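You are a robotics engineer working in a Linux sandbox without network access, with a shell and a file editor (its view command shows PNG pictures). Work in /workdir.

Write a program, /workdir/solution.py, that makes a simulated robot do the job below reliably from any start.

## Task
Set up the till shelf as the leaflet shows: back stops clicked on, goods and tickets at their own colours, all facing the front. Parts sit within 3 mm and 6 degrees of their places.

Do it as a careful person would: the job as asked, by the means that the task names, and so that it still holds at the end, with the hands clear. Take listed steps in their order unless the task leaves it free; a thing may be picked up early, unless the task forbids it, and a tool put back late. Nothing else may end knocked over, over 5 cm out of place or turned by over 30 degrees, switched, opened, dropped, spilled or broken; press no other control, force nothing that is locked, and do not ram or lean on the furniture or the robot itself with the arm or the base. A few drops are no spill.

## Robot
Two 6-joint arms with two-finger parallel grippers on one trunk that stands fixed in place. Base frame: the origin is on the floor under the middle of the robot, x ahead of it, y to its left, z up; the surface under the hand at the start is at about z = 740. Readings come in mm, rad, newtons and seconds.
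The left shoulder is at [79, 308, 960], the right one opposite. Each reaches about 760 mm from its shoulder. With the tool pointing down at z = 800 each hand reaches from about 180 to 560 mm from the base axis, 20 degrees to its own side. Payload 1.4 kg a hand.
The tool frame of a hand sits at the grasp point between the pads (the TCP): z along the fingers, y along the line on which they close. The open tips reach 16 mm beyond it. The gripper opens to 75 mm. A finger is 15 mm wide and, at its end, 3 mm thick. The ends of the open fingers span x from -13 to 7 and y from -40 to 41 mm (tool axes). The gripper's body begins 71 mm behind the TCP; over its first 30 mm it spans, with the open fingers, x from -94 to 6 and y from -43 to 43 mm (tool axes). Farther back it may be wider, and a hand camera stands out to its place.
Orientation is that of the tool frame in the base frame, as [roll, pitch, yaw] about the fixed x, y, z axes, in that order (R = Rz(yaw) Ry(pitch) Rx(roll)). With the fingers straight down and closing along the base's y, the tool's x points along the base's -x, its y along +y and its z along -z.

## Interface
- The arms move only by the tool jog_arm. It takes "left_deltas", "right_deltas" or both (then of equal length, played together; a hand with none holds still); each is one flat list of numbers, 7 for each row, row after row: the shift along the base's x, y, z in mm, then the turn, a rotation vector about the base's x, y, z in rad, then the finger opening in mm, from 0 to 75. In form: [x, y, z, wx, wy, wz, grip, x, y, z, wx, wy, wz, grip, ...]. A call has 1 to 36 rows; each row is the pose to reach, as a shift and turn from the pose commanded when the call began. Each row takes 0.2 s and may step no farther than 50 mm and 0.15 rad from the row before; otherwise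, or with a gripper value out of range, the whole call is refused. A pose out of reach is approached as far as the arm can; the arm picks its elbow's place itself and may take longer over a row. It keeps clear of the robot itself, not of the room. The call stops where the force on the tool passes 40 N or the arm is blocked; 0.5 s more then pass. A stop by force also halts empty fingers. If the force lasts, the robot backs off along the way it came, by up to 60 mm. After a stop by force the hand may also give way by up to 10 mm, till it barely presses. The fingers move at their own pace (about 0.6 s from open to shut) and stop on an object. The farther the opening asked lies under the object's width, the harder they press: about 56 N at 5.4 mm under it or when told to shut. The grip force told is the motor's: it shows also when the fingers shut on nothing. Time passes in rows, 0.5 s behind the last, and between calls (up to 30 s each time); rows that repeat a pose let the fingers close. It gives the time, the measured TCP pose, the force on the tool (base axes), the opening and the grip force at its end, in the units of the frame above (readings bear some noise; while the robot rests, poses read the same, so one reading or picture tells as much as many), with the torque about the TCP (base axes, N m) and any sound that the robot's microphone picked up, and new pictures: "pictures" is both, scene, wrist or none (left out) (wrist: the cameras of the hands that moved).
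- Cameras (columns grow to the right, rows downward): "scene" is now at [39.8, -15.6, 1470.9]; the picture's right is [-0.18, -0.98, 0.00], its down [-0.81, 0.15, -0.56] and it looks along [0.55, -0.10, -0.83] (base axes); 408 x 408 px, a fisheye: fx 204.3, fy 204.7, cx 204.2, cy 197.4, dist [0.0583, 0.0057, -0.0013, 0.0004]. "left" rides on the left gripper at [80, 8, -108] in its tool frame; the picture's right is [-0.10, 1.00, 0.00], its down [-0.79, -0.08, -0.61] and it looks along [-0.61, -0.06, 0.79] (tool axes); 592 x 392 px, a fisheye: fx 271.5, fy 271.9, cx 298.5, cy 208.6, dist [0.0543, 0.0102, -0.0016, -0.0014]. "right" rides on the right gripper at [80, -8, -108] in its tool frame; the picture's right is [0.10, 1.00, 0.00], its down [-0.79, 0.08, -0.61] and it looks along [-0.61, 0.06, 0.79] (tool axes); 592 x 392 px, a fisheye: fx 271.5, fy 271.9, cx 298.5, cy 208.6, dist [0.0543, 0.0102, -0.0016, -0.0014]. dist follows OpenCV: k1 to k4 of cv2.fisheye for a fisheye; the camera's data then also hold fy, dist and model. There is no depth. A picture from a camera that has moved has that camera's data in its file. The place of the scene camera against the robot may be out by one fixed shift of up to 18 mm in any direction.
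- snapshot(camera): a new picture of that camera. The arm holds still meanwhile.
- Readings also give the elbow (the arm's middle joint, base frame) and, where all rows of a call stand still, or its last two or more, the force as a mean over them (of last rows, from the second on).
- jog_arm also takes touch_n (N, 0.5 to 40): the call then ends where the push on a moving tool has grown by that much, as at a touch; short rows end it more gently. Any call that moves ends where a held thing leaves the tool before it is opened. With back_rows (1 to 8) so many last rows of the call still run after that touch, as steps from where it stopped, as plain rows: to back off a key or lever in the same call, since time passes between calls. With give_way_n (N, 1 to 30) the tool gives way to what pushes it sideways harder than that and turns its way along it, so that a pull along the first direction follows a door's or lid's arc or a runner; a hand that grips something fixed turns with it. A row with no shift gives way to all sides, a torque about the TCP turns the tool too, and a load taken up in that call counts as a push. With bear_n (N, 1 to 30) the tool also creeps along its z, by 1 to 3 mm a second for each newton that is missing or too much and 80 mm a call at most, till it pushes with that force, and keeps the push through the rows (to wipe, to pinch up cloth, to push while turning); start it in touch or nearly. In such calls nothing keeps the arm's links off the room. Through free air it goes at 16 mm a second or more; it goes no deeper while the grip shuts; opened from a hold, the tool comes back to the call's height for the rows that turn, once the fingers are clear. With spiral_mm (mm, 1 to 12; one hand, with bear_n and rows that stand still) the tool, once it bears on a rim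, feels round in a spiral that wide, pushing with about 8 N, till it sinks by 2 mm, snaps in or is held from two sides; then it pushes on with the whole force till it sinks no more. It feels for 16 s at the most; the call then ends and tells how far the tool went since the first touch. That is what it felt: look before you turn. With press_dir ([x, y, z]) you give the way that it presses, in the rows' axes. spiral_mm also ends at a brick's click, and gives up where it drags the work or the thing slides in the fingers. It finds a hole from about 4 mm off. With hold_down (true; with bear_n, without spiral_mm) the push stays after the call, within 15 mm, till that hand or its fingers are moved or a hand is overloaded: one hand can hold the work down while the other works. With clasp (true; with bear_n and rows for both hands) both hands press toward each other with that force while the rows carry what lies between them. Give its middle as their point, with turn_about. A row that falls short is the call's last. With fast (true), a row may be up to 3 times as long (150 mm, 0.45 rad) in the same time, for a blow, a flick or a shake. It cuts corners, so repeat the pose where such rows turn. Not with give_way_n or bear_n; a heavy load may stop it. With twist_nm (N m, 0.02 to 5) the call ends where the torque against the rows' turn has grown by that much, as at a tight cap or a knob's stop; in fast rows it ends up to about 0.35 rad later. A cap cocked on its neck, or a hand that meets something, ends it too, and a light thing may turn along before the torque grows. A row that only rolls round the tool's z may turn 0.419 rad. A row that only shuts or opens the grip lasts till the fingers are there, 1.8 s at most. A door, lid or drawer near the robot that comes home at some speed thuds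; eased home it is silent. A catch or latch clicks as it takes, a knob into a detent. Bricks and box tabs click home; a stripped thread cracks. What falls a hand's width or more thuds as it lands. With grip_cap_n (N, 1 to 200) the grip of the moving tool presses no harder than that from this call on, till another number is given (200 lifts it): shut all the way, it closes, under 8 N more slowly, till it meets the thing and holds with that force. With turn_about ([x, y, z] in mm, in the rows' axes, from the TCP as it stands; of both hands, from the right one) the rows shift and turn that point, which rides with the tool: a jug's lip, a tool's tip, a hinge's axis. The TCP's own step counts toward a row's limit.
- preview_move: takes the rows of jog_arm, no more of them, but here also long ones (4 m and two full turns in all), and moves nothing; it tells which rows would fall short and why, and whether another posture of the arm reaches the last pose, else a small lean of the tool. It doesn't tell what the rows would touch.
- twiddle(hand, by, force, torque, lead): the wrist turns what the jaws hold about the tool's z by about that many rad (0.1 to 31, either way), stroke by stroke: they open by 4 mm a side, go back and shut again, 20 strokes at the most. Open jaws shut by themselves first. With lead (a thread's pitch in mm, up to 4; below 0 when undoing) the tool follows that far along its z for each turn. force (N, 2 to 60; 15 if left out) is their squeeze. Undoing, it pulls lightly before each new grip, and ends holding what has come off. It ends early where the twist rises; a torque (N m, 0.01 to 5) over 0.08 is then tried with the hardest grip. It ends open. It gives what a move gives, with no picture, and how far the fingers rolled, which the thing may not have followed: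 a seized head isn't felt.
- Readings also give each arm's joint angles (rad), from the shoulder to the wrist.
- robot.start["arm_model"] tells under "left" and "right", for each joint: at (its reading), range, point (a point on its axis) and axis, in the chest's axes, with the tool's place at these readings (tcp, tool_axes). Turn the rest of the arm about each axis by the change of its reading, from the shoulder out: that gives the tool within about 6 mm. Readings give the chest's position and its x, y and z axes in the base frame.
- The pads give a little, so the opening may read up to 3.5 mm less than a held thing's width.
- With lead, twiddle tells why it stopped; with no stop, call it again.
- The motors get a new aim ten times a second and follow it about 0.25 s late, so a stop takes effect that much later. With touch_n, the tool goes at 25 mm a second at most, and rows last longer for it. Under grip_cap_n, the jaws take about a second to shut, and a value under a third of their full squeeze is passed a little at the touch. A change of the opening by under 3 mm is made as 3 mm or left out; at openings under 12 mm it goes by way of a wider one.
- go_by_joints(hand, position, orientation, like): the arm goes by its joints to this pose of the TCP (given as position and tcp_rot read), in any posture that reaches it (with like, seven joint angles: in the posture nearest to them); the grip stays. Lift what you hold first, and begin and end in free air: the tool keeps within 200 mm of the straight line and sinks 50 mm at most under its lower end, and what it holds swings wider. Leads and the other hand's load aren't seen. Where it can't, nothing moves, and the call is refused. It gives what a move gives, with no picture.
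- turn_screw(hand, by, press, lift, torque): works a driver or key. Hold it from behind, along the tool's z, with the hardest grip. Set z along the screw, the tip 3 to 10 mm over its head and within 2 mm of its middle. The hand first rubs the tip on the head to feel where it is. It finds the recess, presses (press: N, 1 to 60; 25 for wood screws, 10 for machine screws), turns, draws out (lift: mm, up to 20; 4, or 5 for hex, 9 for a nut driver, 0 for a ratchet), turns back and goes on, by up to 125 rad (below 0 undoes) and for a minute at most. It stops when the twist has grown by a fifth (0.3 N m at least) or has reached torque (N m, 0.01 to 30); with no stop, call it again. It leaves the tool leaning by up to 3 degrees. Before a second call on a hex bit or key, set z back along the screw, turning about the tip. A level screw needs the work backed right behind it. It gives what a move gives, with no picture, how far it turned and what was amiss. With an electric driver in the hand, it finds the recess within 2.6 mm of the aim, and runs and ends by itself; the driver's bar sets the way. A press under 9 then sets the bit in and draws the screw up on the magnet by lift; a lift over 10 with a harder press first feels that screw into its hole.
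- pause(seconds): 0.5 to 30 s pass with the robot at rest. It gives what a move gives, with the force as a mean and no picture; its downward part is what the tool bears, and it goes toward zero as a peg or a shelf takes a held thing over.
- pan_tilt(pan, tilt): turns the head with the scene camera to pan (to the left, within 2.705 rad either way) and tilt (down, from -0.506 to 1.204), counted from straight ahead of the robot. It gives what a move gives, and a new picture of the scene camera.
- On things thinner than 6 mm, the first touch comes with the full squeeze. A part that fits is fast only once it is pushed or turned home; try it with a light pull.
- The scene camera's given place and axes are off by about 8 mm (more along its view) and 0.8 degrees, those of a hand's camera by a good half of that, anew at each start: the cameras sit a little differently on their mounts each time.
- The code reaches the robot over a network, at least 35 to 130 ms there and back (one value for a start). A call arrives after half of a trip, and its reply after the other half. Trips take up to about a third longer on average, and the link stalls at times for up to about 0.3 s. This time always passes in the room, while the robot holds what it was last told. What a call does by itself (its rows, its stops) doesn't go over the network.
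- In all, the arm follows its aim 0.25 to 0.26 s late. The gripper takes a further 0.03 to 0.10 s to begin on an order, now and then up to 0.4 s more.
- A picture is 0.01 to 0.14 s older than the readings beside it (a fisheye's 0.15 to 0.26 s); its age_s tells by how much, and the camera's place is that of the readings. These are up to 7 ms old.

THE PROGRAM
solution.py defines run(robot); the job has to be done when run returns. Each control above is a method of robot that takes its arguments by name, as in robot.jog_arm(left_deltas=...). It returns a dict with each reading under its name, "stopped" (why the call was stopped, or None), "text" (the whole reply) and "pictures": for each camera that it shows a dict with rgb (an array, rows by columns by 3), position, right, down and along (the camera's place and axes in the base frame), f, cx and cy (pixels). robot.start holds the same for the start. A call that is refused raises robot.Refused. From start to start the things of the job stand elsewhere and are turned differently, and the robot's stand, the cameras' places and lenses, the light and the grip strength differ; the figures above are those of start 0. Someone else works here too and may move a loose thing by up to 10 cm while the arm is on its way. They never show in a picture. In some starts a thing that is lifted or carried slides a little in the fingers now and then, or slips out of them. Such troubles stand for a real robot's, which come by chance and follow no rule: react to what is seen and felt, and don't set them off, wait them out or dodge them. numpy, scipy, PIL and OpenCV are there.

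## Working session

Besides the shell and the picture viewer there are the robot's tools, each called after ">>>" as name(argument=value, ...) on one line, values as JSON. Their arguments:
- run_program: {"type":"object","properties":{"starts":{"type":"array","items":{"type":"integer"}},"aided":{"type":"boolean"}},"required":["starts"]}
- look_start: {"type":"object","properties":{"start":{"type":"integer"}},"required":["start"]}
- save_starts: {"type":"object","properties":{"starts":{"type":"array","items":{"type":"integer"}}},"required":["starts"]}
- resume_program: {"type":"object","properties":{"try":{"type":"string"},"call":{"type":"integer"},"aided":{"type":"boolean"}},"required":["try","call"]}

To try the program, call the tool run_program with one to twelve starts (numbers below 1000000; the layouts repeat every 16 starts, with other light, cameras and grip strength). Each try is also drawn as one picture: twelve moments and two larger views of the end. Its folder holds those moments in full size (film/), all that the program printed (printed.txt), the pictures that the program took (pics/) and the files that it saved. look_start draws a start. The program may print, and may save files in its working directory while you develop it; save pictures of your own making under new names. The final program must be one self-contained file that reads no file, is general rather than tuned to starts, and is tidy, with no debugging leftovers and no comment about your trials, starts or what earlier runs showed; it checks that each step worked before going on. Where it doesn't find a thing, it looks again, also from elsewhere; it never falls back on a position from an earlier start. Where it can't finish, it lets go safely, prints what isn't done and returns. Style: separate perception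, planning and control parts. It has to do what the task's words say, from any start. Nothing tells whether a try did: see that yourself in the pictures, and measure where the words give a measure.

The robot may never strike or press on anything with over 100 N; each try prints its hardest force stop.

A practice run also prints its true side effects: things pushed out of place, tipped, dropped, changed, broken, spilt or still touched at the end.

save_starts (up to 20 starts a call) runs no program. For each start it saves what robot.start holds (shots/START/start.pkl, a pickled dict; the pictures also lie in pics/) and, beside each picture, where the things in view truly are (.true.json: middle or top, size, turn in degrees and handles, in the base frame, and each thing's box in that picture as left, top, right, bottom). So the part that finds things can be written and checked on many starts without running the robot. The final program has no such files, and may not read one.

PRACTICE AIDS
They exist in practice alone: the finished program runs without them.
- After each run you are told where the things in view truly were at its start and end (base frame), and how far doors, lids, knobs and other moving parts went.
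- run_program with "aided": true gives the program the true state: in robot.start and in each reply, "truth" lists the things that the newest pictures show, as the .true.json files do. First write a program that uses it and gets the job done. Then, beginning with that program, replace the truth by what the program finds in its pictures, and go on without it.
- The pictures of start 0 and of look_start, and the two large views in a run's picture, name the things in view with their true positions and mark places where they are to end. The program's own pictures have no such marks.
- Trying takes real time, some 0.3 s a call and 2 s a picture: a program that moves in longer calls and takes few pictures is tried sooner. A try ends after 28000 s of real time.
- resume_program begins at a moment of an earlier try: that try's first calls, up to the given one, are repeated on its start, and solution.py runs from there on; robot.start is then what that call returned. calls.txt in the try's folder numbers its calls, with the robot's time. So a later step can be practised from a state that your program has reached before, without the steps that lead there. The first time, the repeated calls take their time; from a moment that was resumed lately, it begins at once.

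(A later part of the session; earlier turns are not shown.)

```bash
cd /workdir && cat src/c_vision3.py src/d_kinematics.py src/e_planning.py
```

```text
class Part(Thing):
    def __init__(self, kind, place, spread):
        super().__init__(kind.name, kind.model, place)
        self.kind, self.home = kind, place
        self.expect(spread)

    def expect(self, spread, anchor=None):
        """Sets how the part may move from now on. It turns about the point where it is held, or else about its
        foot, half way down a slot."""
        self.spread, self.anchor = spread, anchor
        self.pivot = pose(self.kind.hold if spread is SPREAD_HELD or spread is SPREAD_SLIPPED else 5 * UP)

    def loose(self):
        return self.spread is SPREAD_GUESSED or self.spread is SPREAD_STANDING

    def overlaps(self, other):
        core = self.model.centre + 0.7 * (self.kind.skin[:, :3] - self.model.centre)
        return other.model.distance(apply(inverse(other.place) @ self.place, core)).min() < 0


@functools.lru_cache(maxsize=None)
def hand_mask(opening):
    shapes = finger_shapes(opening, 1.2) + [block((-94, 12), (-75, 75), (-110, -50))]
    return Model([Solid(shape, MASKED, traced=False) for shape in shapes])


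class Bench:
    """What is known of the shelf and the parts. All places count from the shelf as it was first seen."""

    def __init__(self, picture, place):
        self.shelf = Thing('shelf', SHELF, place, np.array([30, 30, 0.05, 1e-4, 1e-4, 0.2]))
        view = View(picture, picture.reported, np.diag([1, 1, 8, 0.6 * DEG, 0.6 * DEG, 0.3 * DEG]) ** 2, [self.shelf])
        view.refine((4, 3, 2, 2, 1.5, 1.5))
        self.shelf.spread, place = None, self.shelf.place
        self.scene_error = inverse(picture.reported) @ view.camera
        self.parts = [Part(DIVIDER_KIND, place @ pose((0, y, RACK_Z)), SPREAD_RACKED) for y in DIVIDER_RACK_Y]
        slots = [place @ pose((x, TICKET_RACK_Y, RACK_Z)) for x in TICKET_RACK_X]
        face = grid([-1.5], np.linspace(-20, 20, 9), [32, 36, 40])
        seen = [picture.project(apply(inverse(view.camera) @ slot, face)) for slot in slots]
        colours = max(itertools.permutations(TICKET_KINDS),
                      key=lambda order: sum(picture.chance_at(*pair).sum() for pair in zip(seen, order)))
        self.parts += [Part(TICKET_KINDS[colour], slot, SPREAD_RACKED) for colour, slot in zip(colours, slots)]
        self.things = [self.shelf, Thing('racks', RACKS, place)] + self.parts
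        for part in self.parts:
            part.expect(SPREAD_RACKED, part.place)

    def add(self, part):
        self.parts.append(part)
        self.things.append(part)

    def forget(self, part):
        """Gives up what was known of a part's place. One that needs a rack is to be looked for there."""
        if part.kind.stands:
            self.parts.remove(part)
            self.things.remove(part)
        else:
            part.place = part.home
            part.expect(SPREAD_ADRIFT, part.home)

    def missing(self, goals):
        kinds = [goal.kind for goal in goals]
        for part in self.parts:
            kinds.remove(part.kind)
        return kinds

    def scene_view(self, picture):
        doubt = np.diag([1, 1, 1, 0.3 * DEG, 0.3 * DEG, 0.3 * DEG]) ** 2
        view = View(picture, picture.reported @ self.scene_error, doubt, [self.shelf])
        view.refine((3, 2, 1.5, 1.5))
        view.things = list(self.things)
        return view

    def search(self, view, kinds):
        """Looks over the desk for parts of these kinds, and adds those that it finds."""
        found = []
        for kind in sorted(kinds, key=lambda kind: -kind.model.high[:, 2].max()):
            part = Part(kind, pose(), SPREAD_GUESSED)
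            view.things.append(part)
            if view.find_standing(part, np.array([-30, 0, 30]) * DEG) > 0.2:
                found.append(part)
            else:
                view.things.remove(part)
        for part in found:
            score = view.try_standing(part, part.place[:2, 3], 8, np.arange(-45, 46, 15) * DEG)
            if score > 0.27 and not any(part.overlaps(thing) for thing in self.things):
                self.add(part)

    def seek(self, view, part):
        """Searches around a part's place for a better fit, and tells whether there is one."""
        state = part.place, part.spread, part.anchor
        merit = view.support.get(part, 0) + view.colour_fit(part)
        others = [thing for thing in view.things if thing not in view.riders]
        placed = any(view.shows(thing) for thing in others if thing is not part)
        trial = View(view.picture, view.camera, view.doubt_left if placed else view.doubt, others, view.riders, [part])
        strained = False
        if part in view.riders:
            strained = np.abs(difference(inverse(part.anchor @ part.pivot) @ part.place @ part.pivot, pose())
                              / part.spread).max() > 2.5
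            steps = np.arange(-14, 15, 2.0)
            places = [part.place @ part.pivot @ pose(rotation=turn((0, angle, 0))) @ inverse(part.pivot)
                      for angle in np.arange(-30, 31, 6) * DEG]
            if not view.shows(part) or not strained:
                trial.try_places(part, places, grid(steps, [0], steps) @ part.place[:3, :3].T)
            part.expect(SPREAD_SLIPPED)
        elif part.loose():
            yaws = np.arange(-60, 61, 12) * DEG
            if trial.try_standing(part, part.place[:2, 3], 15, yaws) < 0.4:
                trial.find_standing(part, yaws[::2], state[0][:3, 3])
                trial.try_standing(part, part.place[:2, 3], 8, yaws)
            part.expect(SPREAD_GUESSED)
        else:
            trial.try_places(part, [part.place], grid(np.arange(-6, 7, 2), np.arange(-6, 7, 1), np.arange(-12, 13, 2)))
            part.expect(SPREAD_ADRIFT)
        trial.refine((6, 4, 3, 2, 1.5))
        lean = lean_of(inverse(state[0]) @ part.place)
        gain_needed = (-0.03 if strained else 0.1) + 0.01 * lean / DEG
        better = trial.shows(part) and trial.support[part] + trial.colour_fit(part) > merit + gain_needed
        log('sought', part, state[0], view, trial, better)  # dev
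        if better:
            view.camera = trial.camera
            part.expect(state[1], part.place if part in view.riders else None)
        else:
            trial.move_camera(view.camera)
            part.place = state[0]
            part.expect(*state[1:])
        return better

    def look(self, arm, picture, focus=None):
        """Fits a hand camera's picture, and updates the arm's model, its grip and the places of the parts.
        A divider is seen end-on, where many places fit alike, so it is not sought without need."""
        camera, doubt, _ = arm.model.camera(arm.joints)
        riders = [Thing('hand', hand_mask(round(arm.opening)), arm.tool())]
        if arm.load:
            arm.load.expect(SPREAD_HELD, arm.tool() @ arm.first_grip)
            riders.append(arm.load)
        sights = {thing: apply(inverse(camera) @ thing.place, thing.model.centre) for thing in self.things}
        things = [thing for thing, sight in sights.items() if thing is not arm.load and norm(sight) < 620
                  and sight[2] + thing.model.radius > 0.4 * norm(sight)]
        near = sorted((part for part in self.parts if part in things and norm(sights[part]) < 420),
                      key=lambda part: norm(sights[part]))
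        view = View(picture, camera, doubt, things, riders)
        if not arm.model.calibrated:
            view.steer(66)
            view.refine((12, 10, 8, 6))
        for part in near:
            if part.spread is SPREAD_GUESSED:
                view.place_roughly(part, 14, np.arange(-48, 49, 12) * DEG)
        view.refine((8, 6, 4, 3, 2, 1.5))
        doubtful = [part for part in near if part is focus and part.kind is not DIVIDER_KIND
                    or part.loose() and view.count.get(part, 0) > 60 and view.support[part] < 0.2]
        doubtful += [part for part in riders[1:] if part.kind is not DIVIDER_KIND or view.lacks(part)]
        if [part for part in doubtful if self.seek(view, part)]:
            view.refine((4, 3, 2, 1.5))
        log('look', arm, view, camera, focus)  # dev
        if any(view.shows(thing) for thing in things):
            arm.model.learn(arm.joints, view)
            arm.model.calibrated |= view.shows(self.shelf)
        if arm.load:
            to_tool = arm.model.mount @ inverse(view.camera)
            arm.grip, arm.first_grip = to_tool @ arm.load.place, to_tool @ arm.load.anchor
        for part in near:
            if part.spread is SPREAD_GUESSED and view.shows(part):
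                part.expect(SPREAD_STANDING)
        return view
# ======================================================================================
# Planning: the arms' kinematics
# ======================================================================================

SIGN = {'left': 1, 'right': -1}
UPPER_ARM, FOREARM, FOREARM_RISE, WRIST_LINK = 264.0, 245.0, 60.0, 74.0
TOOL_ON_WRIST = np.array([44.0, 0.0, 166.3])
TOOL_AXES = np.array([[0.0, 0.0, 1.0], [0.0, 1.0, 0.0], [-1.0, 0.0, 0.0]])
JOINT_LOW = np.array([-2.0, -1.43, 0.5, -1.43, -1.43, -1.95])
JOINT_HIGH = np.array([2.0, 1.95, 2.95, 1.43, 1.43, 1.95])
LONGEST_SPAN = 505.0


def tool_axes(yaw=0.0, tilt=0.0):
    """Fingers down and closing along y, then tilted forward, then turned about the vertical."""
    return turn((0, 0, yaw)) @ turn((0, np.pi / 2 - tilt, 0)) @ TOOL_AXES


def shoulder(side):
    return np.array([60.0, 300.0 * SIGN[side], 960.0])


def linkage(side, joints):
    """The tool's pose, and a point and the axis of each joint."""
    base = turn((0, 0, joints[0]))
    upper, fore, link = (base @ turn((0, angle - np.pi / 2, 0)) for angle in np.cumsum(joints[1:4]))
    hand = link @ turn((0, 0, joints[4])) @ turn((joints[5], 0, 0)) @ TOOL_AXES
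    points = np.cumsum([shoulder(side), 20 * base[:, 0], UPPER_ARM * upper[:, 0],
                        fore @ (FOREARM, 0, FOREARM_RISE), WRIST_LINK * link[:, 0], np.zeros(3)], 0)
    axes = np.array([base[:, 2], base[:, 1], base[:, 1], base[:, 1], link[:, 2], hand[:, 2]])
    return pose(points[5] + hand @ TOOL_ON_WRIST, hand), points, axes


def tool_at(side, joints):
    return linkage(side, joints)[0]


def jacobian(side, joints, point=None):
    """The twist at a point (the tool's if none) for each rad of each joint."""
    tool, points, axes = linkage(side, joints)
    return np.c_[np.cross(axes, (tool[:3, 3] if point is None else point) - points), axes].T


def joints_for(side, tool, longest=LONGEST_SPAN):
    """The joint angles for a pose of the tool, or the nearest ones, and the reach to spare in mm."""
    wrist = tool[:3, 3] - tool[:3, :3] @ TOOL_ON_WRIST - shoulder(side)
    yaw = np.arctan2(wrist[1], wrist[0])
    x_axis, _, z_axis = tool[:3, :3].T @ turn((0, 0, yaw))
    pitch = np.arctan2(-z_axis[2], z_axis[0])
    out = np.hypot(wrist[0], wrist[1]) - 20 - WRIST_LINK * np.cos(pitch)
    up = wrist[2] + WRIST_LINK * np.sin(pitch)
    forearm, span = np.hypot(FOREARM, FOREARM_RISE), np.clip(np.hypot(out, up), 1.0, longest)
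    at_elbow, at_shoulder = np.arccos(np.clip(
        [(UPPER_ARM ** 2 + forearm ** 2 - span ** 2) / (2 * UPPER_ARM * forearm),
         (UPPER_ARM ** 2 + span ** 2 - forearm ** 2) / (2 * UPPER_ARM * span)], -1, 1))
    lift = np.pi / 2 - np.arctan2(up, out) - at_shoulder
    elbow = np.pi - at_elbow + np.arctan2(FOREARM_RISE, FOREARM)
    under = -np.array([np.sin(pitch), 0, np.cos(pitch)])
    roll = np.arctan2(np.cross(under, x_axis) @ z_axis, under @ x_axis)
    joints = np.array([yaw, lift, elbow, pitch - lift - elbow + np.pi / 2, np.arcsin(np.clip(z_axis[1], -1, 1)), roll])
    return joints, min(longest - np.hypot(out, up), 200 * np.minimum(joints - JOINT_LOW, JOINT_HIGH - joints).min())


class ArmModel:
    """Where an arm truly is. A Kalman filter learns the errors of its six joints and of its base from pictures."""

    def __init__(self, side, mount):
        self.side, self.mount = side, mount
        self.errors = np.zeros(9)
        self.doubt = np.diag([0.015, 0.015, 0.015, 0.025, 0.025, 0.025, 15.0, 15.0, 6.0]) ** 2
        self.calibrated = False

    def tool(self, joints):
        return shifted(tool_at(self.side, joints + self.errors[:6]), self.errors[6:])

    def reach(self, tool):
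        """The joint readings that bring the tool to a pose, or near to it, and the reach to spare."""
        joints, spare = joints_for(self.side, shifted(tool, -self.errors[6:]))
        return np.clip(joints, JOINT_LOW, JOINT_HIGH) - self.errors[:6], spare

    def exactly(self, tool):
        """The same for a pose that may lie a little beyond the planned reach."""
        joints = joints_for(self.side, shifted(tool, -self.errors[6:]), LONGEST_SPAN + 6)[0] - self.errors[:6]
        return np.clip(joints, JOINT_LOW - 0.075, JOINT_HIGH + 0.075)

    def rates(self, joints, point):
        return jacobian(self.side, joints + self.errors[:6], point - self.errors[6:])

    def camera(self, joints):
        """The hand camera's pose, its doubt, and its rates by the errors."""
        camera = self.tool(joints) @ self.mount
        rates = np.c_[self.rates(joints, camera[:3, 3]), np.eye(6, 3)]
        return camera, rates @ self.doubt @ rates.T + np.diag([0.1] * 3 + [3e-4] * 3) ** 2, rates

    def wander(self, change):
        """The errors drift as the posture changes."""
        self.doubt[np.diag_indices(6)] += 0.009 ** 2 * (np.abs(change) + 0.3 * np.abs(change).max()) + 0.001 ** 2

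    def learn(self, joints, view):
        _, doubt, rates = self.camera(joints)
        gain = self.doubt @ rates.T @ np.linalg.inv(doubt)
        for _ in range(3):
            self.errors += gain @ difference(view.camera, self.tool(joints) @ self.mount)
        self.doubt -= gain @ (doubt - view.doubt_left) @ gain.T
# ======================================================================================
# Planning: grasps and routes
# ======================================================================================

STAND = Model([Solid(block((-150, 178), (-480, 480), (DESK_Z, 905)), DARK)])
HAND_BALLS = np.vstack([np.c_[grid([-78, -44, -10], [-31, 0, 31], [-87]), np.full(9, 19)],
                        [(-44, 0, -125, 38), (-44, 0, -166, 44), (15, 0, -120, 16), (45, 0, -120, 18),
                         (80, 0, -108, 26), (92, 0, -124, 26)]])
STANDOFF, LIFT, TRAVEL_MARGIN = 62.0, 30.0, 18.0
PARKED = {side: joints_for(side, pose((110, 510 * sign, 1030), tool_axes(76 * DEG * sign)))[0]
          for side, sign in SIGN.items()}


@functools.lru_cache(maxsize=None)
def hand_balls(opening):
    """The hand as balls (x, y, z, radius) in the tool's frame."""
    return np.vstack([skin(Model([Solid(shape, DARK) for shape in finger_shapes(opening)])), HAND_BALLS])


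def loaded_balls(kind, grip):
    return np.vstack([hand_balls(kind.width), np.c_[apply(grip, kind.skin[:, :3]), kind.skin[:, 3]]])


class Room:
    """The desk, the robot's stand and the things on the desk, as obstacles."""

    def __init__(self, things, arm):
        self.obstacles = [(thing.model, inverse(thing.place)) for thing in things]
        self.obstacles.append((STAND, pose(-arm.errors[6:])))

    def clearance(self, tools, balls):
        """For each pose of the tool, the least gap around the balls, up to 30 mm."""
        tools = np.array(tools)
        centres = balls[:, :3] @ tools[:, :3, :3].transpose(0, 2, 1) + tools[:, None, :3, 3]
        radii = np.broadcast_to(balls[:, 3], centres.shape[:2])
        gaps = np.minimum(centres[..., 2] - DESK_Z - radii, 30)
        corners = block(*np.c_[centres.min((0, 1)) - 75, centres.max((0, 1)) + 75])
        for model, to_model in self.obstacles:
            low, high, around = model.low.min(0), model.high.max(0), apply(to_model, corners)
            if np.all(around.min(0) < high) and np.all(around.max(0) > low):
                local = apply(to_model, centres)
                boxed = np.linalg.norm(np.maximum(np.maximum(low - local, local - high), 0), axis=2) - radii
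                near = boxed <= np.maximum(gaps.min(1, keepdims=True), 0)
                if near.any():
                    gaps[near] = np.minimum(gaps[near], model.distance(local[near]) - radii[near])
        return gaps.min(1)


def tightness(gap):
    return np.inf if gap < -0.8 else max(10 - gap, 0) ** 2 / 4 + 10 * max(0.5 - gap, 0)


def way_out(arm, room, tool, opening):
    """The cost and the end of the best straight way on which the open hand leaves a pose, or comes to it."""
    best = np.inf, None
    for preference, share in enumerate((0.65, 1.0, 0.2)):
        back = unit((1 - share) * UP - share * tool[:3, 2])
        tools = [shifted(tool, back * length) for length in np.linspace(0, STANDOFF, 6)]
        if arm.reach(tools[-1])[1] >= 0:
            gaps = room.clearance(tools, hand_balls(opening))
            cost = tightness(gaps.min()) + tightness(gaps[2:].min()) + preference
            if cost < best[0]:
                best = cost, tools[-1]
            if cost < preference + 1:
                break
    return best


class Transfer:
    """One way to bring a part to a goal: the arm, the tool's pose on the part, and where it comes from."""

    def __init__(self, arm, part, goal, grasp, standoff, cost):
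        self.arm, self.part, self.goal, self.grasp, self.standoff, self.cost = arm, part, goal, grasp, standoff, cost


def plan_direct(arm, things, part, goal):
    """The best transfer by this arm with one grasp, or None."""
    kind, best = part.kind, None
    others = [thing for thing in things if thing is not part]
    before, after = Room(things, arm), Room(others + [Thing(kind.name, kind.model, goal.place)], arm)
    options = []
    for yaw, tilt in itertools.product(kind.yaws, kind.tilts):
        grasp = pose(kind.hold, tool_axes(yaw, tilt)) @ pose(-kind.pad)
        ends = [part.place @ grasp, shifted(part.place @ grasp, LIFT * UP), goal.place @ grasp,
                goal.at(goal.hover) @ grasp]
        spare = min(arm.reach(tool)[1] for tool in ends)
        if spare >= 0 and not (goal.clicks and tilt > 46 * DEG):
            cost = (abs(tilt - 22 * DEG) / (5 * DEG) + (max(tilt - 38 * DEG, 0) / (5 * DEG)) ** 2
                    + abs(yaw) / (10 * DEG) + max(25 - spare, 0) ** 2 / 100)
            options.append((cost, grasp))
    for cost, grasp in sorted(options, key=lambda option: option[0]):
        if best and cost >= best.cost:
            break
        taking, standoff = way_out(arm, before, part.place @ grasp, kind.opening)
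        if taking < np.inf:
            cost += taking + way_out(arm, after, goal.place @ grasp, kind.release)[0]
            if cost < (best.cost if best else np.inf):
                best = Transfer(arm, part, goal, grasp, standoff, cost)
    return best


def resting_spots(things, part, farthest=500):
    """Free spots on the near part of the desk, the nearest to the part first."""
    spots = grid(np.arange(350, farthest, 40.0), np.arange(-480, 721, 40.0), [DESK_Z + 10])
    for thing in things:
        if thing is not part:
            spots = spots[thing.model.distance(apply(inverse(thing.place), spots)) > part.model.radius + 20]
    return spots[np.argsort(np.linalg.norm(spots - part.place[:3, 3], axis=1)), :2]


def cheapest(transfers):
    return min(filter(None, transfers), key=lambda transfer: transfer.cost, default=None)


def plan_transfer(arms, things, part, goal, favourite=None):
    """A transfer to the goal, or to a spot on the desk from which the goal can be reached, or None."""
    def best_of(things, part, goal):
        transfers = list(filter(None, (plan_direct(arm, things, part, goal) for arm in arms)))
        for transfer in transfers:
            transfer.cost += 6 * (favourite is not None and transfer.arm is not favourite)
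        return cheapest(transfers)

    direct = best_of(things, part, goal)
    if direct:
        return direct
    relays, others = [], [thing for thing in things if thing is not part]
    spots = resting_spots(things, part)
    for spot in spots[np.argsort(np.linalg.norm(spots - (part.place[:2, 3] + goal.place[:2, 3]) / 2, axis=1))]:
        rest = resting_goal(part.kind, *spot, yaw_of(goal.place))
        rested = Part(part.kind, rest.place, None)
        second = best_of(others + [rested], rested, goal)
        first = second and best_of(things, part, rest)
        if first:
            first.cost += second.cost + 40
            relays.append(first)
            if len(relays) == 6:
                break
    return cheapest(relays)


def choose_part(arms, things, parts, goals, limit=np.inf):
    """The least cost, if under the limit, of filling these goals in turn, and the part for the first of them."""
    if not goals:
        return 0.0, None
    goal, options, chosen = goals[0], [], None
    for part in parts:
        if part.kind is goal.kind:
            transfer = plan_transfer(arms, things, part, goal)
            options.append((transfer.cost if transfer else 500 + 100 * len(goals), part))
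    for cost, part in sorted(options, key=lambda option: option[0]) or [(0.0, None)]:
        if cost < limit:
            after = [thing for thing in things if thing is not part] + [Thing(goal.name, goal.kind.model, goal.place)]
            cost += choose_part(arms, after, [other for other in parts if other is not part], goals[1:], limit - cost)[0]
            if cost < limit:
                limit, chosen = cost, part
    return (limit, chosen) if chosen or not options else (np.inf, None)


def can_place(arm, room, goal, grip):
    """Whether the arm reaches a goal with a part as it holds it, with room for the hand."""
    tool = goal.place @ inverse(grip)
    return arm.reach(tool)[1] > -7 and room.clearance([tool], hand_balls(goal.kind.width))[0] > -2.5


def plan_rests(arm, things, part, grip):
    """Places where a held part can be set aside, the best first."""
    room = Room([thing for thing in things if thing is not part], arm)
    rests = [resting_goal(part.kind, *spot, yaw * DEG)
             for spot in resting_spots(things, part, 640) for yaw in (0, -25, 25)]
    if not part.kind.stands and can_place(arm, room, rack_goal(part.kind, part.home), grip):
        yield rack_goal(part.kind, part.home)
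    for rest in rests:
        tools = [rest.at(offset) @ inverse(grip) for offset in ((0, 0, 0), rest.hover)]
        if min(arm.reach(tool)[1] for tool in tools) > 8 and room.clearance(tools, HAND_BALLS).min() > 20:
            yield rest


def sampled(arm, vias, spacing=11.0):
    """Poses of the tool along straight lines in joint space, and the way gone up to each."""
    tools = [arm.tool(vias[0])]
    for start, end in zip(vias, vias[1:]):
        count = int(max(distance_between(arm.tool(end), tools[-1]), 250 * np.abs(end - start).max()) / spacing) + 1
        tools += [arm.tool(joints) for joints in np.linspace(start, end, count + 1)[1:]]
    return tools, np.r_[0, np.cumsum(np.linalg.norm(np.diff(np.array(tools)[:, :3, 3], axis=0), axis=1))]


def plan_route(arm, room, start, end, balls):
    """The vias in joint space of a short route that keeps clear of all things, or None."""
    first, last = arm.tool(start), arm.tool(end)
    first_gap, last_gap = room.clearance([first, last], balls)

    def shortfall(vias):
        tools, gone = sampled(arm, [start] + vias + [end])
        needed = np.minimum(np.minimum(first_gap + 0.25 * np.maximum(gone - 25, 0),
                                       last_gap + 0.25 * np.maximum(gone[-1] - gone - 25, 0)) - 1, TRAVEL_MARGIN)
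        gaps = room.clearance(tools, balls)
        return (needed - gaps + 3 * np.maximum(np.minimum(needed, 2) - gaps, 0)).max()

    def raised(tool, rise, back=0.0):
        inward = unit((shoulder(arm.side) - tool[:3, 3]) * [1, 1, 0])
        return [arm.reach(shifted(tool, rise * UP + back * inward))[0]] if rise or back else []

    def length(vias):
        return np.linalg.norm(np.diff([arm.tool(joints)[:3, 3] for joints in [start] + vias + [end]], axis=0),
                              axis=1).sum() + 25 * len(vias)

    lowest = min((tool[2, :3] @ balls[:, :3].T + tool[2, 3] - balls[:, 3]).min() for tool in (first, last))
    routes = [[]]
    for height in min(first[2, 3], last[2, 3]) - lowest + DESK_Z + np.array([70, 110, 150, 185, 230]):
        rises = [max(height - tool[2, 3], 0) for tool in (first, last)]
        for out, into in itertools.product((0, 1, 2), repeat=2):
            routes.append(raised(first, rises[0] * (out > 0), 70 * (out == 2))
                          + raised(last, rises[1] * (into > 0), 70 * (into == 2)))
    best, best_shortfall = None, np.inf
    for vias in sorted({np.array(vias).tobytes(): vias for vias in routes}.values(), key=length):
        lacking = shortfall(vias)
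        if lacking < best_shortfall:
            best, best_shortfall = vias, lacking
        if lacking < 0.5:
            return vias + [end]
    chance = np.random.default_rng(0)
    for _ in range(150):
        vias = [np.clip(via + chance.normal(0, chance.choice([0, 0.05, 0.15]), 6), JOINT_LOW + [0, 0, 0.15, 0, 0, 0],
                        JOINT_HIGH) for via in (best if len(best) > 1 else np.linspace(start, end, 5)[1:-1])]
        lacking = shortfall(vias)
        if lacking < best_shortfall:
            best, best_shortfall = vias, lacking
        if best_shortfall < 1.5:
            break
    return best + [end] if best_shortfall < 7 else None


def vantage(arm, point, height=225.0, swing=0.0):
    """Joint readings from which the hand camera looks down on a point."""
    away = point - shoulder(arm.side)
    yaw = np.arctan2(away[1], away[0]) + swing
    position = np.r_[point[:2] - 120 * np.array([np.cos(yaw), np.sin(yaw)]), DESK_Z + height]
    return arm.reach(pose(position, tool_axes(yaw, 15 * DEG)))[0]
```

```bash
cd /workdir && cat src/f_control.py; cat devtail.py
```

```text
# ======================================================================================
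# Control: soft joints with friction
# ======================================================================================

STIFFNESS = np.array([80.0, 80.0, 80.0, 10.0, 10.0, 10.0]) * 1000
# By how much a joint's aim leads it: to bear the arm, at rest, and on top of that while it slides.
SAG = np.array([0.0, -3.8, -3.0, -1.2, 0.0, 0.0]) / 1000
REST_LEAD = SAG + np.array([2.0, 0.0, 0.0, 0.0, 4.0, 4.0]) / 1000
FRICTION = np.array([7.0, 1.6, 9.8, 12.3, 14.0, 13.0]) / 1000
FRICTION_BY_LEVER = np.array([0.0, 0.051, 0.022, 0.045, 0.0, 0.0]) / 1000
# A pulse of two rows moves a joint once its lead is so many times the friction.
PULSE_THRESHOLD = np.array([1.7, 1.41, 1.28, 1.14, 1.17, 1.12])
PULSE_GAIN = np.array([0.6, 1.1, 1.05, 0.78, 0.62, 0.61])
PULSE_SCATTER = np.array([2.2, 6.5, 5.0, 3.0, 1.6, 1.7]) / 1000
KICK, PLUNGE_STEP, LIGHT_TOUCH = 0.018, 0.03, 1.0
SHAKE = np.array([(0, 0, 0, 1, 0, 0), (0, 0, 0, 0, 1, 0), (0, 0, 0, -1, 0, 0), (0, 0, 0, 0, -1, 0)] * 2)
JOINTS = np.arange(6)
JOINT_SETS = [list(chosen) for size in range(1, 7) for chosen in itertools.combinations(JOINTS, size)]
# Paces in mm for each row.
TRAVEL_PACE, NEAR_PACE, CREEP_PACE, PACE_CHANGE = 42.0, 16.0, 3.0, 11.0


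class Setback(Exception):
    """A step did not work."""


def rows_along(arm, joints, paces):
    """Joint angles for each row along a line through these, speeding up and slowing down gently."""
    tools = [arm.tool(angles) for angles in joints]
    lengths = np.maximum([distance_between(a, b) for a, b in zip(tools, tools[1:])],
                         np.maximum(200 * np.abs(np.diff(joints, axis=0)).max(1), 1e-3))
    marks = np.r_[0, np.cumsum(lengths)]
    gone = np.linspace(0, marks[-1], int(marks[-1] / 2) + 3)
    limit = np.array(paces, float)[np.clip(np.searchsorted(marks, gone) - 1, 0, len(paces) - 1)]
    headings = unit(np.diff(np.array(tools)[:, :3, 3], axis=0))
    straightness = np.r_[-1, np.sum(headings[1:] * headings[:-1], 1), -1]
    for mark, share in zip(marks, (0.5 + straightness / 2) ** 2):
        corner = np.argmin(np.abs(gone - mark))
        limit[corner] = min(limit[corner], CREEP_PACE + share * TRAVEL_PACE)
    limit = np.sqrt((limit ** 2 + 2 * PACE_CHANGE * np.abs(gone[:, None] - gone)).min(1))
    times = np.r_[0, np.cumsum(2 * np.diff(gone) / (limit[1:] + limit[:-1]))]
    gone = np.interp(np.linspace(0, times[-1], int(np.ceil(times[-1])) + 1), times, gone)
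    return np.array([np.interp(gone, marks, column) for column in np.transpose(joints)]).T


class Arm:
    """Moves one arm by aims for its joints that make up for their friction and for the load."""

    def __init__(self, robot, side):
        self.robot, self.side = robot, side
        picture = Picture(robot.start['pictures'][side])
        self.model = ArmModel(side, measure_mount(picture, side, robot.start[side + '_opening']))
        self.sliding_trim, self.pulse_trim = np.zeros((2, 6)), np.zeros((2, 6))
        self.joints = self.command = self.load = self.grip = self.first_grip = None
        self.asked_opening, self.held_opening, self.weight = 75.0, 0.0, 0.0
        self.parked = self.heard_click = False
        self._read(robot.start)

    def _read(self, reply):
        sign = SIGN[self.side]
        self.read_tool = pose(reply[self.side + '_position'],
                              Rotation.from_euler('xyz', reply[self.side + '_tcp_rot']).as_matrix())
        angles = np.delete(reply[self.side + '_joint angles'], 2) - [0, 0, 0, 0, np.pi / 2, 0]
        joints = (angles * [-sign, 1, 1, 1, sign, -sign] + joints_for(self.side, self.read_tool, np.inf)[0]) / 2
        if self.joints is not None:
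            self.model.wander(joints - self.joints)
        self.joints, self.opening = joints, reply[self.side + '_opening']
        self.heard_click |= bool(re.search('heard:.*(snap|click)', reply['text']))
        if self.load:
            self.load.place = self.tool() @ self.grip

    def tool(self):
        return self.model.tool(self.joints)

    def balls(self):
        return loaded_balls(self.load.kind, self.grip) if self.load else hand_balls(round(self.asked_opening))

    def picture(self):
        return Picture(self.robot.snapshot(camera=self.side)['pictures'][self.side])

    def jump(self, joints):
        """Lets the robot take the arm to a posture through free air."""
        tool, sign = tool_at(self.side, joints), SIGN[self.side]
        like = np.insert(joints * [-sign, 1, 1, 1, sign, -sign] + [0, 0, 0, 0, np.pi / 2, 0], 2, 0)
        self._read(self.robot.go_by_joints(hand=self.side, position=tool[:3, 3].tolist(), like=like.tolist(),
                                           orientation=Rotation.from_matrix(tool[:3, :3]).as_euler('xyz').tolist()))
        self.command = tool

    def _rows(self, tools):
        """The rows for these poses, with more between them where a step is too long even for a fast row."""
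        rows = [np.zeros(6)]
        for tool in tools:
            step = difference(tool, self.command) - rows[-1]
            count = int(max(norm(step[:3]) / 140, norm(step[3:]) / 0.42)) + 1
            rows += list(np.linspace(rows[-1], rows[-1] + step, count + 1)[1:])
        steps = np.diff(rows, axis=0)
        fast = np.linalg.norm(steps[:, :3], axis=1).max() > 49 or np.linalg.norm(steps[:, 3:], axis=1).max() > 0.147
        return [float(value) for row in rows[1:] for value in (*row, self.asked_opening)], bool(fast)

    def _send(self, aims, fast=False):
        self.parked = False
        for first in range(0, len(aims), 33):
            tools = [tool_at(self.side, aim) for aim in aims[first:first + 33]]
            rows, long_steps = self._rows(tools)
            reply = self.robot.jog_arm(**{self.side + '_deltas': rows}, fast=fast or long_steps)
            self._read(reply)
            self.command = self.read_tool if reply['stopped'] or 'now the measured' in reply['text'] else tools[-1]
            log('send', self, aims, reply)  # dev
            if reply['stopped']:
                raise Setback(f'the {self.side} arm was stopped: {reply["stopped"]}')
            if self.load and not self.holds():
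                raise Setback(f'the {self.load.name} has slipped out of the fingers')

    def _bearing(self, joints, upward):
        """The lead that gives an upward force at the held part."""
        if not upward:
            return np.zeros(6)
        point = apply(self.model.tool(joints) @ self.grip, self.load.model.centre)
        return upward * self.model.rates(joints, point)[2] / STIFFNESS

    def _friction(self, joints):
        """The lead that each joint's friction takes up. It grows with the hand's lever about the joint."""
        tool, points, axes = linkage(self.side, joints)
        return FRICTION + FRICTION_BY_LEVER * np.abs(np.cross(axes, (tool[:3, 3] + points[5]) / 2 - points)[:, 2])

    def _sliding(self, joints, heading):
        """The aim that keeps the joints sliding, each in its heading of -1, 0 or 1, through this posture."""
        lead = SAG + heading * self._friction(joints) + self.sliding_trim[(heading > 0).astype(int), JOINTS]
        return joints + np.where(heading == 0, REST_LEAD, lead) + self._bearing(joints, self.weight)

    def _rest(self, joints):
        return self._sliding(joints, np.zeros(6))

    def follow(self, vias, paces):
        """Goes along straight lines in joint space through the vias."""
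        joints = rows_along(self.model, [self.joints] + list(vias), paces)
        aims, heading, held = [], np.zeros(6, int), joints[0]
        for index in range(1, len(joints)):
            ahead = joints[min(index + 1, len(joints) - 1)] - held
            moving = np.abs(ahead) > 0.003
            heading = np.where(moving, np.sign(ahead), heading).astype(int)
            held = np.where(moving, joints[index], held)
            aims.append(self._sliding(joints[index], heading))
        self._send(aims + [aims[-1], self._rest(joints[-1])])
        log('follow', self, joints, heading)  # dev
        if norm(self.model.tool(joints[-1])[:3, 3] - self.tool()[:3, 3]) > 25:
            self._send([self._rest(self.joints)], fast=True)
            raise Setback(f'the {self.side} arm is held up')
        slid = np.abs(joints[-1] - joints[max(len(joints) - 5, 0)]) > 0.015
        return np.where(slid, heading, 0), joints[-1] - self.joints

    def travel(self, vias):
        """Goes through free air, and learns from how far the joints fell short."""
        heading, short = self.follow(vias, [TRAVEL_PACE] * len(vias))
        self.sliding_trim[(heading > 0).astype(int), JOINTS] += 0.15 * np.clip(short, -0.015, 0.015) * (heading != 0)

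    def slide(self, tools, pace=NEAR_PACE):
        """Moves the tool along straight lines through these poses."""
        vias, start = [], self.tool()
        for end in tools:
            shares = np.linspace(0, 1, int(distance_between(end, start) / 12) + 2)[1:]
            vias += [self.model.exactly(nudged(start, share * difference(end, start))) for share in shares]
            start = end
        self.follow(vias, [pace] * len(vias))

    def pulse(self, change):
        """Moves joints by small angles with a short push, which their friction makes stick."""
        before, way = self.joints, (change > 0).astype(int)
        lead = SAG + np.sign(change) * PULSE_THRESHOLD * self._friction(before) + self.pulse_trim[way, JOINTS]
        lead = np.where(change == 0, REST_LEAD, lead + change / PULSE_GAIN)
        aim = before + lead + self._bearing(before, self.weight)
        self._send([aim, aim, self._rest(before + change)], fast=True)
        log('pulse', self, change, self.joints - before, lead)  # dev
        if np.abs(change).max() < 0.05:
            short = np.clip((before + change - self.joints) / PULSE_GAIN, -0.01, 0.01)
            self.pulse_trim[way, JOINTS] += 0.3 * short * (change != 0)
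            self.pulse_trim = np.clip(self.pulse_trim, -0.012, 0.012)

    def miss(self, target, point, weights):
        """The weighted twist that is left to bring the tool to the target, at a point that rides with it."""
        twist = difference(target @ pose(point), self.tool() @ pose(point))
        return weights @ twist

    def settle(self, target, point, weights, tries=6):
        """Pulses the joints that help most till the weighted miss is under one. Tells whether anything moved."""
        for attempt in range(tries):
            miss = self.miss(target, point, weights)
            log('settle', self, miss)  # dev
            if np.abs(miss).max() < 1:
                return attempt > 0
            rates = weights @ self.model.rates(self.joints, apply(self.tool(), point))
            sway, options = np.sum(rates ** 2, 0), []
            for chosen in JOINT_SETS:
                columns, change = rates[:, chosen], np.zeros(6)
                change[chosen] = np.linalg.solve(columns.T @ columns + np.diag(0.04 * sway[chosen]), columns.T @ miss)
                scatter = sway[chosen] @ (PULSE_SCATTER[chosen] ** 2 + 0.04 * change[chosen] ** 2)
                options.append((np.sum((miss - rates @ change) ** 2) + 0.5 * scatter, change))
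            left, change = min(options, key=lambda option: option[0])
            if left > miss @ miss:
                return attempt > 0
            self.pulse(change)
        return True

    def plunge_way(self, point):
        """The shift of a point for each mm that the shoulder alone lowers it."""
        rates = self.model.rates(self.joints, point)[:3, 1]
        return rates / -rates[2]

    def plunge(self, point, depth, shake=False):
        """Lowers a point by the shoulder alone, so that it goes a known way. A shaking wrist helps it past a rim."""
        shoulder_only = np.eye(6)[1] * np.sign(depth)
        angle = abs(depth / self.model.rates(self.joints, point)[2, 1])
        aim = self._sliding(self.joints + angle * shoulder_only, shoulder_only)
        ramp = [aim + lead * shoulder_only for lead in np.arange(KICK, -angle + KICK / 3, -PLUNGE_STEP)[::-1]]
        swings = SHAKE * (1.25 * self._friction(self.joints) + 0.01)
        before = self.joints  # dev
        self._send(ramp + list(aim + KICK / 2 * shoulder_only + swings) * shake + [aim, aim], fast=True)
        log('pulse', self, angle * shoulder_only, self.joints - before, aim - before)  # dev

    def press(self, force):
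        """Pushes the held part straight down on what it rests on, then eases off to a light touch."""
        self.weight = 0.0
        pushes = list(np.linspace(0, force, int(force / 5) + 2)[1:])
        leads = [self._bearing(self.joints, -push) for push in pushes + [force] + pushes[-2::-2] + [LIGHT_TOUCH]]
        friction = self._friction(self.joints)
        aims = [self.joints + SAG + lead + np.clip(lead, -friction, friction) for lead in leads]
        self._send(aims[:-1] + [self.joints + SAG + leads[-1]])

    def set_opening(self, opening, **options):
        """Moves the fingers while the arm stays where it is."""
        self.asked_opening = float(opening)
        rows = [0, 0, 0, 0, 0, 0, self.asked_opening]
        reply = self.robot.jog_arm(**{self.side + '_deltas': rows}, **options)
        self._read(reply)
        log('grip', self, reply)  # dev

    def take(self, part):
        """Closes the fingers on a part, which lines it up with them."""
        kind = part.kind
        self.set_opening(0, grip_cap_n=kind.squeeze)
        if not max(kind.width - 4.5, 1.0) < self.opening < kind.width + 2.5:
            self.set_opening(kind.opening)
            raise Setback(f'the fingers missed the {part.name}')
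        hold, closing = inverse(self.tool()) @ part.place @ pose(kind.hold), np.array([0, 1, 0])
        hold[1, 3] = 0
        across = hold[:3, 1] if len(kind.yaws) == 1 else unit(np.cross(hold[:3, 2], np.cross(closing, hold[:3, 2])))
        hold[:3, :3] = turn(np.cross(across, closing)) @ hold[:3, :3]
        self.grip = self.first_grip = hold @ pose(-kind.hold)
        self.load, self.weight, self.held_opening, self.heard_click = part, kind.weight, self.opening, False

    def holds(self):
        return self.load is not None and self.opening > max(self.held_opening - 4, 1.0)

    def let_go(self, opening):
        self.load, self.weight = None, 0.0
        self.set_opening(opening)
import os, pickle, time, traceback
ONLY = None; LIMIT = 1400
_T0 = time.time(); _LOG = []; _NOW = [0.0]; _N = [0]
np.set_printoptions(precision=1, suppress=True, linewidth=200, floatmode='fixed')
def skipped(goal):
    return ONLY is not None and not any(w in goal.name for w in ONLY)
def _w(*a):
    with open('log.txt', 'a') as f: print('%4d %6.1f' % (_N[0], _NOW[0]), *a, file=f)
def _tw(t): return '%s %s' % (np.array(t[:3]), np.array(t[3:]) / DEG)
def _overlay(view, name):
    sc = 2; pic = view.picture; im = cv2.resize(pic.rgb, None, fx=sc, fy=sc, interpolation=cv2.INTER_CUBIC)
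    for t in view.traced():
        o = view.outline(t, 4); px, _ = o.seen(pic, inverse(view.camera) @ t.place)
        for q, cr in zip(px, o.before == o.behind):
            cv2.circle(im, tuple(np.rint(((q + .5) * sc - .5) * 16).astype(int)), 10, (0, 255, 255) if cr else (255, 0, 0) if view.lacks(t) else (255, 255, 0), -1, cv2.LINE_AA, 4)
    cv2.imwrite(name, im[::-1, ::-1, ::-1])
_TRUE = {}; _JOB = []
_NAMES = {'green bottle': 'hand gel bottle', 'pink bottle': 'bubble mix bottle', 'blue box': 'cotton bud box', 'back stop': 'back stop', 'divider': 'shelf divider', **{c + ' ticket': c + ' price ticket' for c in ('pink', 'blue', 'green')}}
def _truth(part):
    if 'shelf' not in _TRUE or not _JOB: return ''
    s = _TRUE['shelf']; S = upright(s['centre'][0], s['centre'][1], 740, (s['yaw'] + 90) * DEG) @ pose((6.0, 0, 0))
    mine = inverse(_JOB[0].bench.shelf.place) @ part.place; c = apply(mine, part.model.centre)
    same = [(apply(inverse(S), t['centre']), t) for t in _TRUE['all'] if t['name'] == _NAMES[part.name]]
    if not same: return 'T none'
    p, t = min(same, key=lambda e: norm(e[0] - c))
    return 'T err %s yaw %.0f/%.0f tilt %.0f/%.0f' % (c - p, yaw_of(mine) / DEG, t['yaw'] - s['yaw'], lean_of(mine) / DEG, t['tilt'])
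def log(what, *a):
    if what == 'send':
        arm, aims, r = a; _LOG.append(('send', _N[0], arm.side, np.array(aims), arm.joints, r['stopped'], r[arm.side + '_contact_force'], arm.weight))
    elif what == 'follow':
        arm, joints, heading = a; _LOG.append(('follow', _N[0], arm.side, joints, heading, arm.joints, arm.weight, arm.sliding_trim.copy()))
        _w('follow', arm.side[0], len(joints) - 1, 'rows, short', np.rint((joints[-1] - arm.joints) * 1000).astype(int), heading, 'mm', arm.model.tool(joints[-1])[:3, 3] - arm.tool()[:3, 3], 'open %.1f' % arm.opening)
    elif what == 'pulse':
        arm, want, got, lead = a; _LOG.append(('pulse', _N[0], arm.side, want, got, lead, arm.joints, arm.weight))
        _w('   pulse', np.rint(want * 1000).astype(int), '->', np.rint(got * 1000).astype(int))
    elif what == 'settle': _w('  miss', a[1])
    elif what == 'grip': _w('grip', a[0].asked_opening, '->', a[0].opening, 'N', a[1][a[0].side + '_gripper_force'], a[1]['stopped'])
    elif what == 'look':
        arm, view, cam, focus = a; tool0 = cam @ inverse(arm.model.mount); tool1 = view.camera @ inverse(arm.model.mount)
        s = ' '.join('%s:%.2f/%d' % (''.join(w[0] for w in t.name.split()) + ('*' if t is focus or t is arm.load else ''), view.support[t], view.count[t]) for t in view.count if view.count[t] > 10)
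        _w('LOOK', arm.side[0], 'tool', _tw(difference(tool1, tool0)), ('grip ' + _tw(difference(arm.load.place, tool1 @ arm.grip))) if arm.load else '', s, 'col %.2f ' % view.colour_fit(arm.load or focus) + _truth(arm.load or focus) if (arm.load or focus) in view.things else '')
        _LOG.append(('truth', _N[0], _TRUE.get('all')))
        _LOG.append(('look', _N[0], arm.side, arm.joints, arm.opening, arm.model.mount, cam, view.doubt, view.camera, view.doubt_left, arm.grip if arm.load else None, [(t.name, t.place, t.spread, t in view.riders) for t in view.things], arm.weight))
    elif what == 'route': _w('route', a[0].side, None if a[1] is None else [np.rint(a[0].model.tool(v)[:3, 3]).astype(int).tolist() for v in a[1]])
    elif what == 'plan':
        t = a[0]; z = t.grasp[:3, 2]; _w('PLAN', t.part.name, np.rint(t.part.place[:3, 3]), 'yaw %.0f' % (yaw_of(t.part.place) / DEG), '->', t.goal.name, np.rint(t.goal.place[:2, 3]), t.arm.side, 'tilt %.0f yaw %.0f cost %.1f' % (np.arccos(-z[2]) / DEG, np.arctan2(z[1], z[0]) / DEG, t.cost))
    elif what == 'survey':
        _JOB[:] = a[:1]
        if a[0].bench: _w('survey', a[0].bench.shelf.place[:2, 3], '%.1f' % (yaw_of(a[0].bench.shelf.place) / DEG), [(p.name, *np.rint(p.place[:2, 3]).astype(int).tolist()) for p in a[0].bench.parts])
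    elif what == 'offset': _w('OFF', a[0], a[1].name, _tw(a[1].offset_of(a[2])), _truth(a[2]) if a[0] not in ('plunged',) else '')
    elif what == 'sought':
        if a[4]: _w('SOUGHT', a[0].name, _tw(difference(a[0].place, a[1])), 'support %.2f -> %.2f' % (a[2].support.get(a[0], -1), a[3].support[a[0]]))
    else: _w(what, *a)
class _Counted:
    def __init__(self, robot): self._r = robot; self.start = robot.start; self.Refused = robot.Refused
    def __getattr__(self, name):
        f = getattr(self._r, name)
        def call(**kw):
            if _NOW[0] > LIMIT or time.time() - _T0 > 7000: raise RuntimeError('dev limit')
            _N[0] += 1; r = f(**kw)
            if 'time_s' in r: _NOW[0] = r['time_s']
            if r.get('truth'):
                _TRUE['all'] = r['truth']
                for t in r['truth']:
                    if t['name'] == 'till shelf': _TRUE['shelf'] = t
            odd = [l for l in r.get('text', '').split('\n') if l and not l.startswith(('left_', 'right_', 'time', 'chest', 'head', 'left joints allow', 'right joints allow', 'stops so far', 'mean force'))]
            odd = [l[:300] for l in odd if 'truth' not in l]
            if odd and name != 'snapshot' and name != 'pan_tilt': _w('!!', odd)
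            return r
        return call
_run = run
def run(robot):
    try: _run(_Counted(robot))
    except Exception: _w(traceback.format_exc()); print(traceback.format_exc()[-200:])
    pickle.dump(_LOG, open('log.pkl', 'wb')); print('wall %.0f s, sim %.0f s, calls %d' % (time.time() - _T0, _NOW[0], _N[0]))
```

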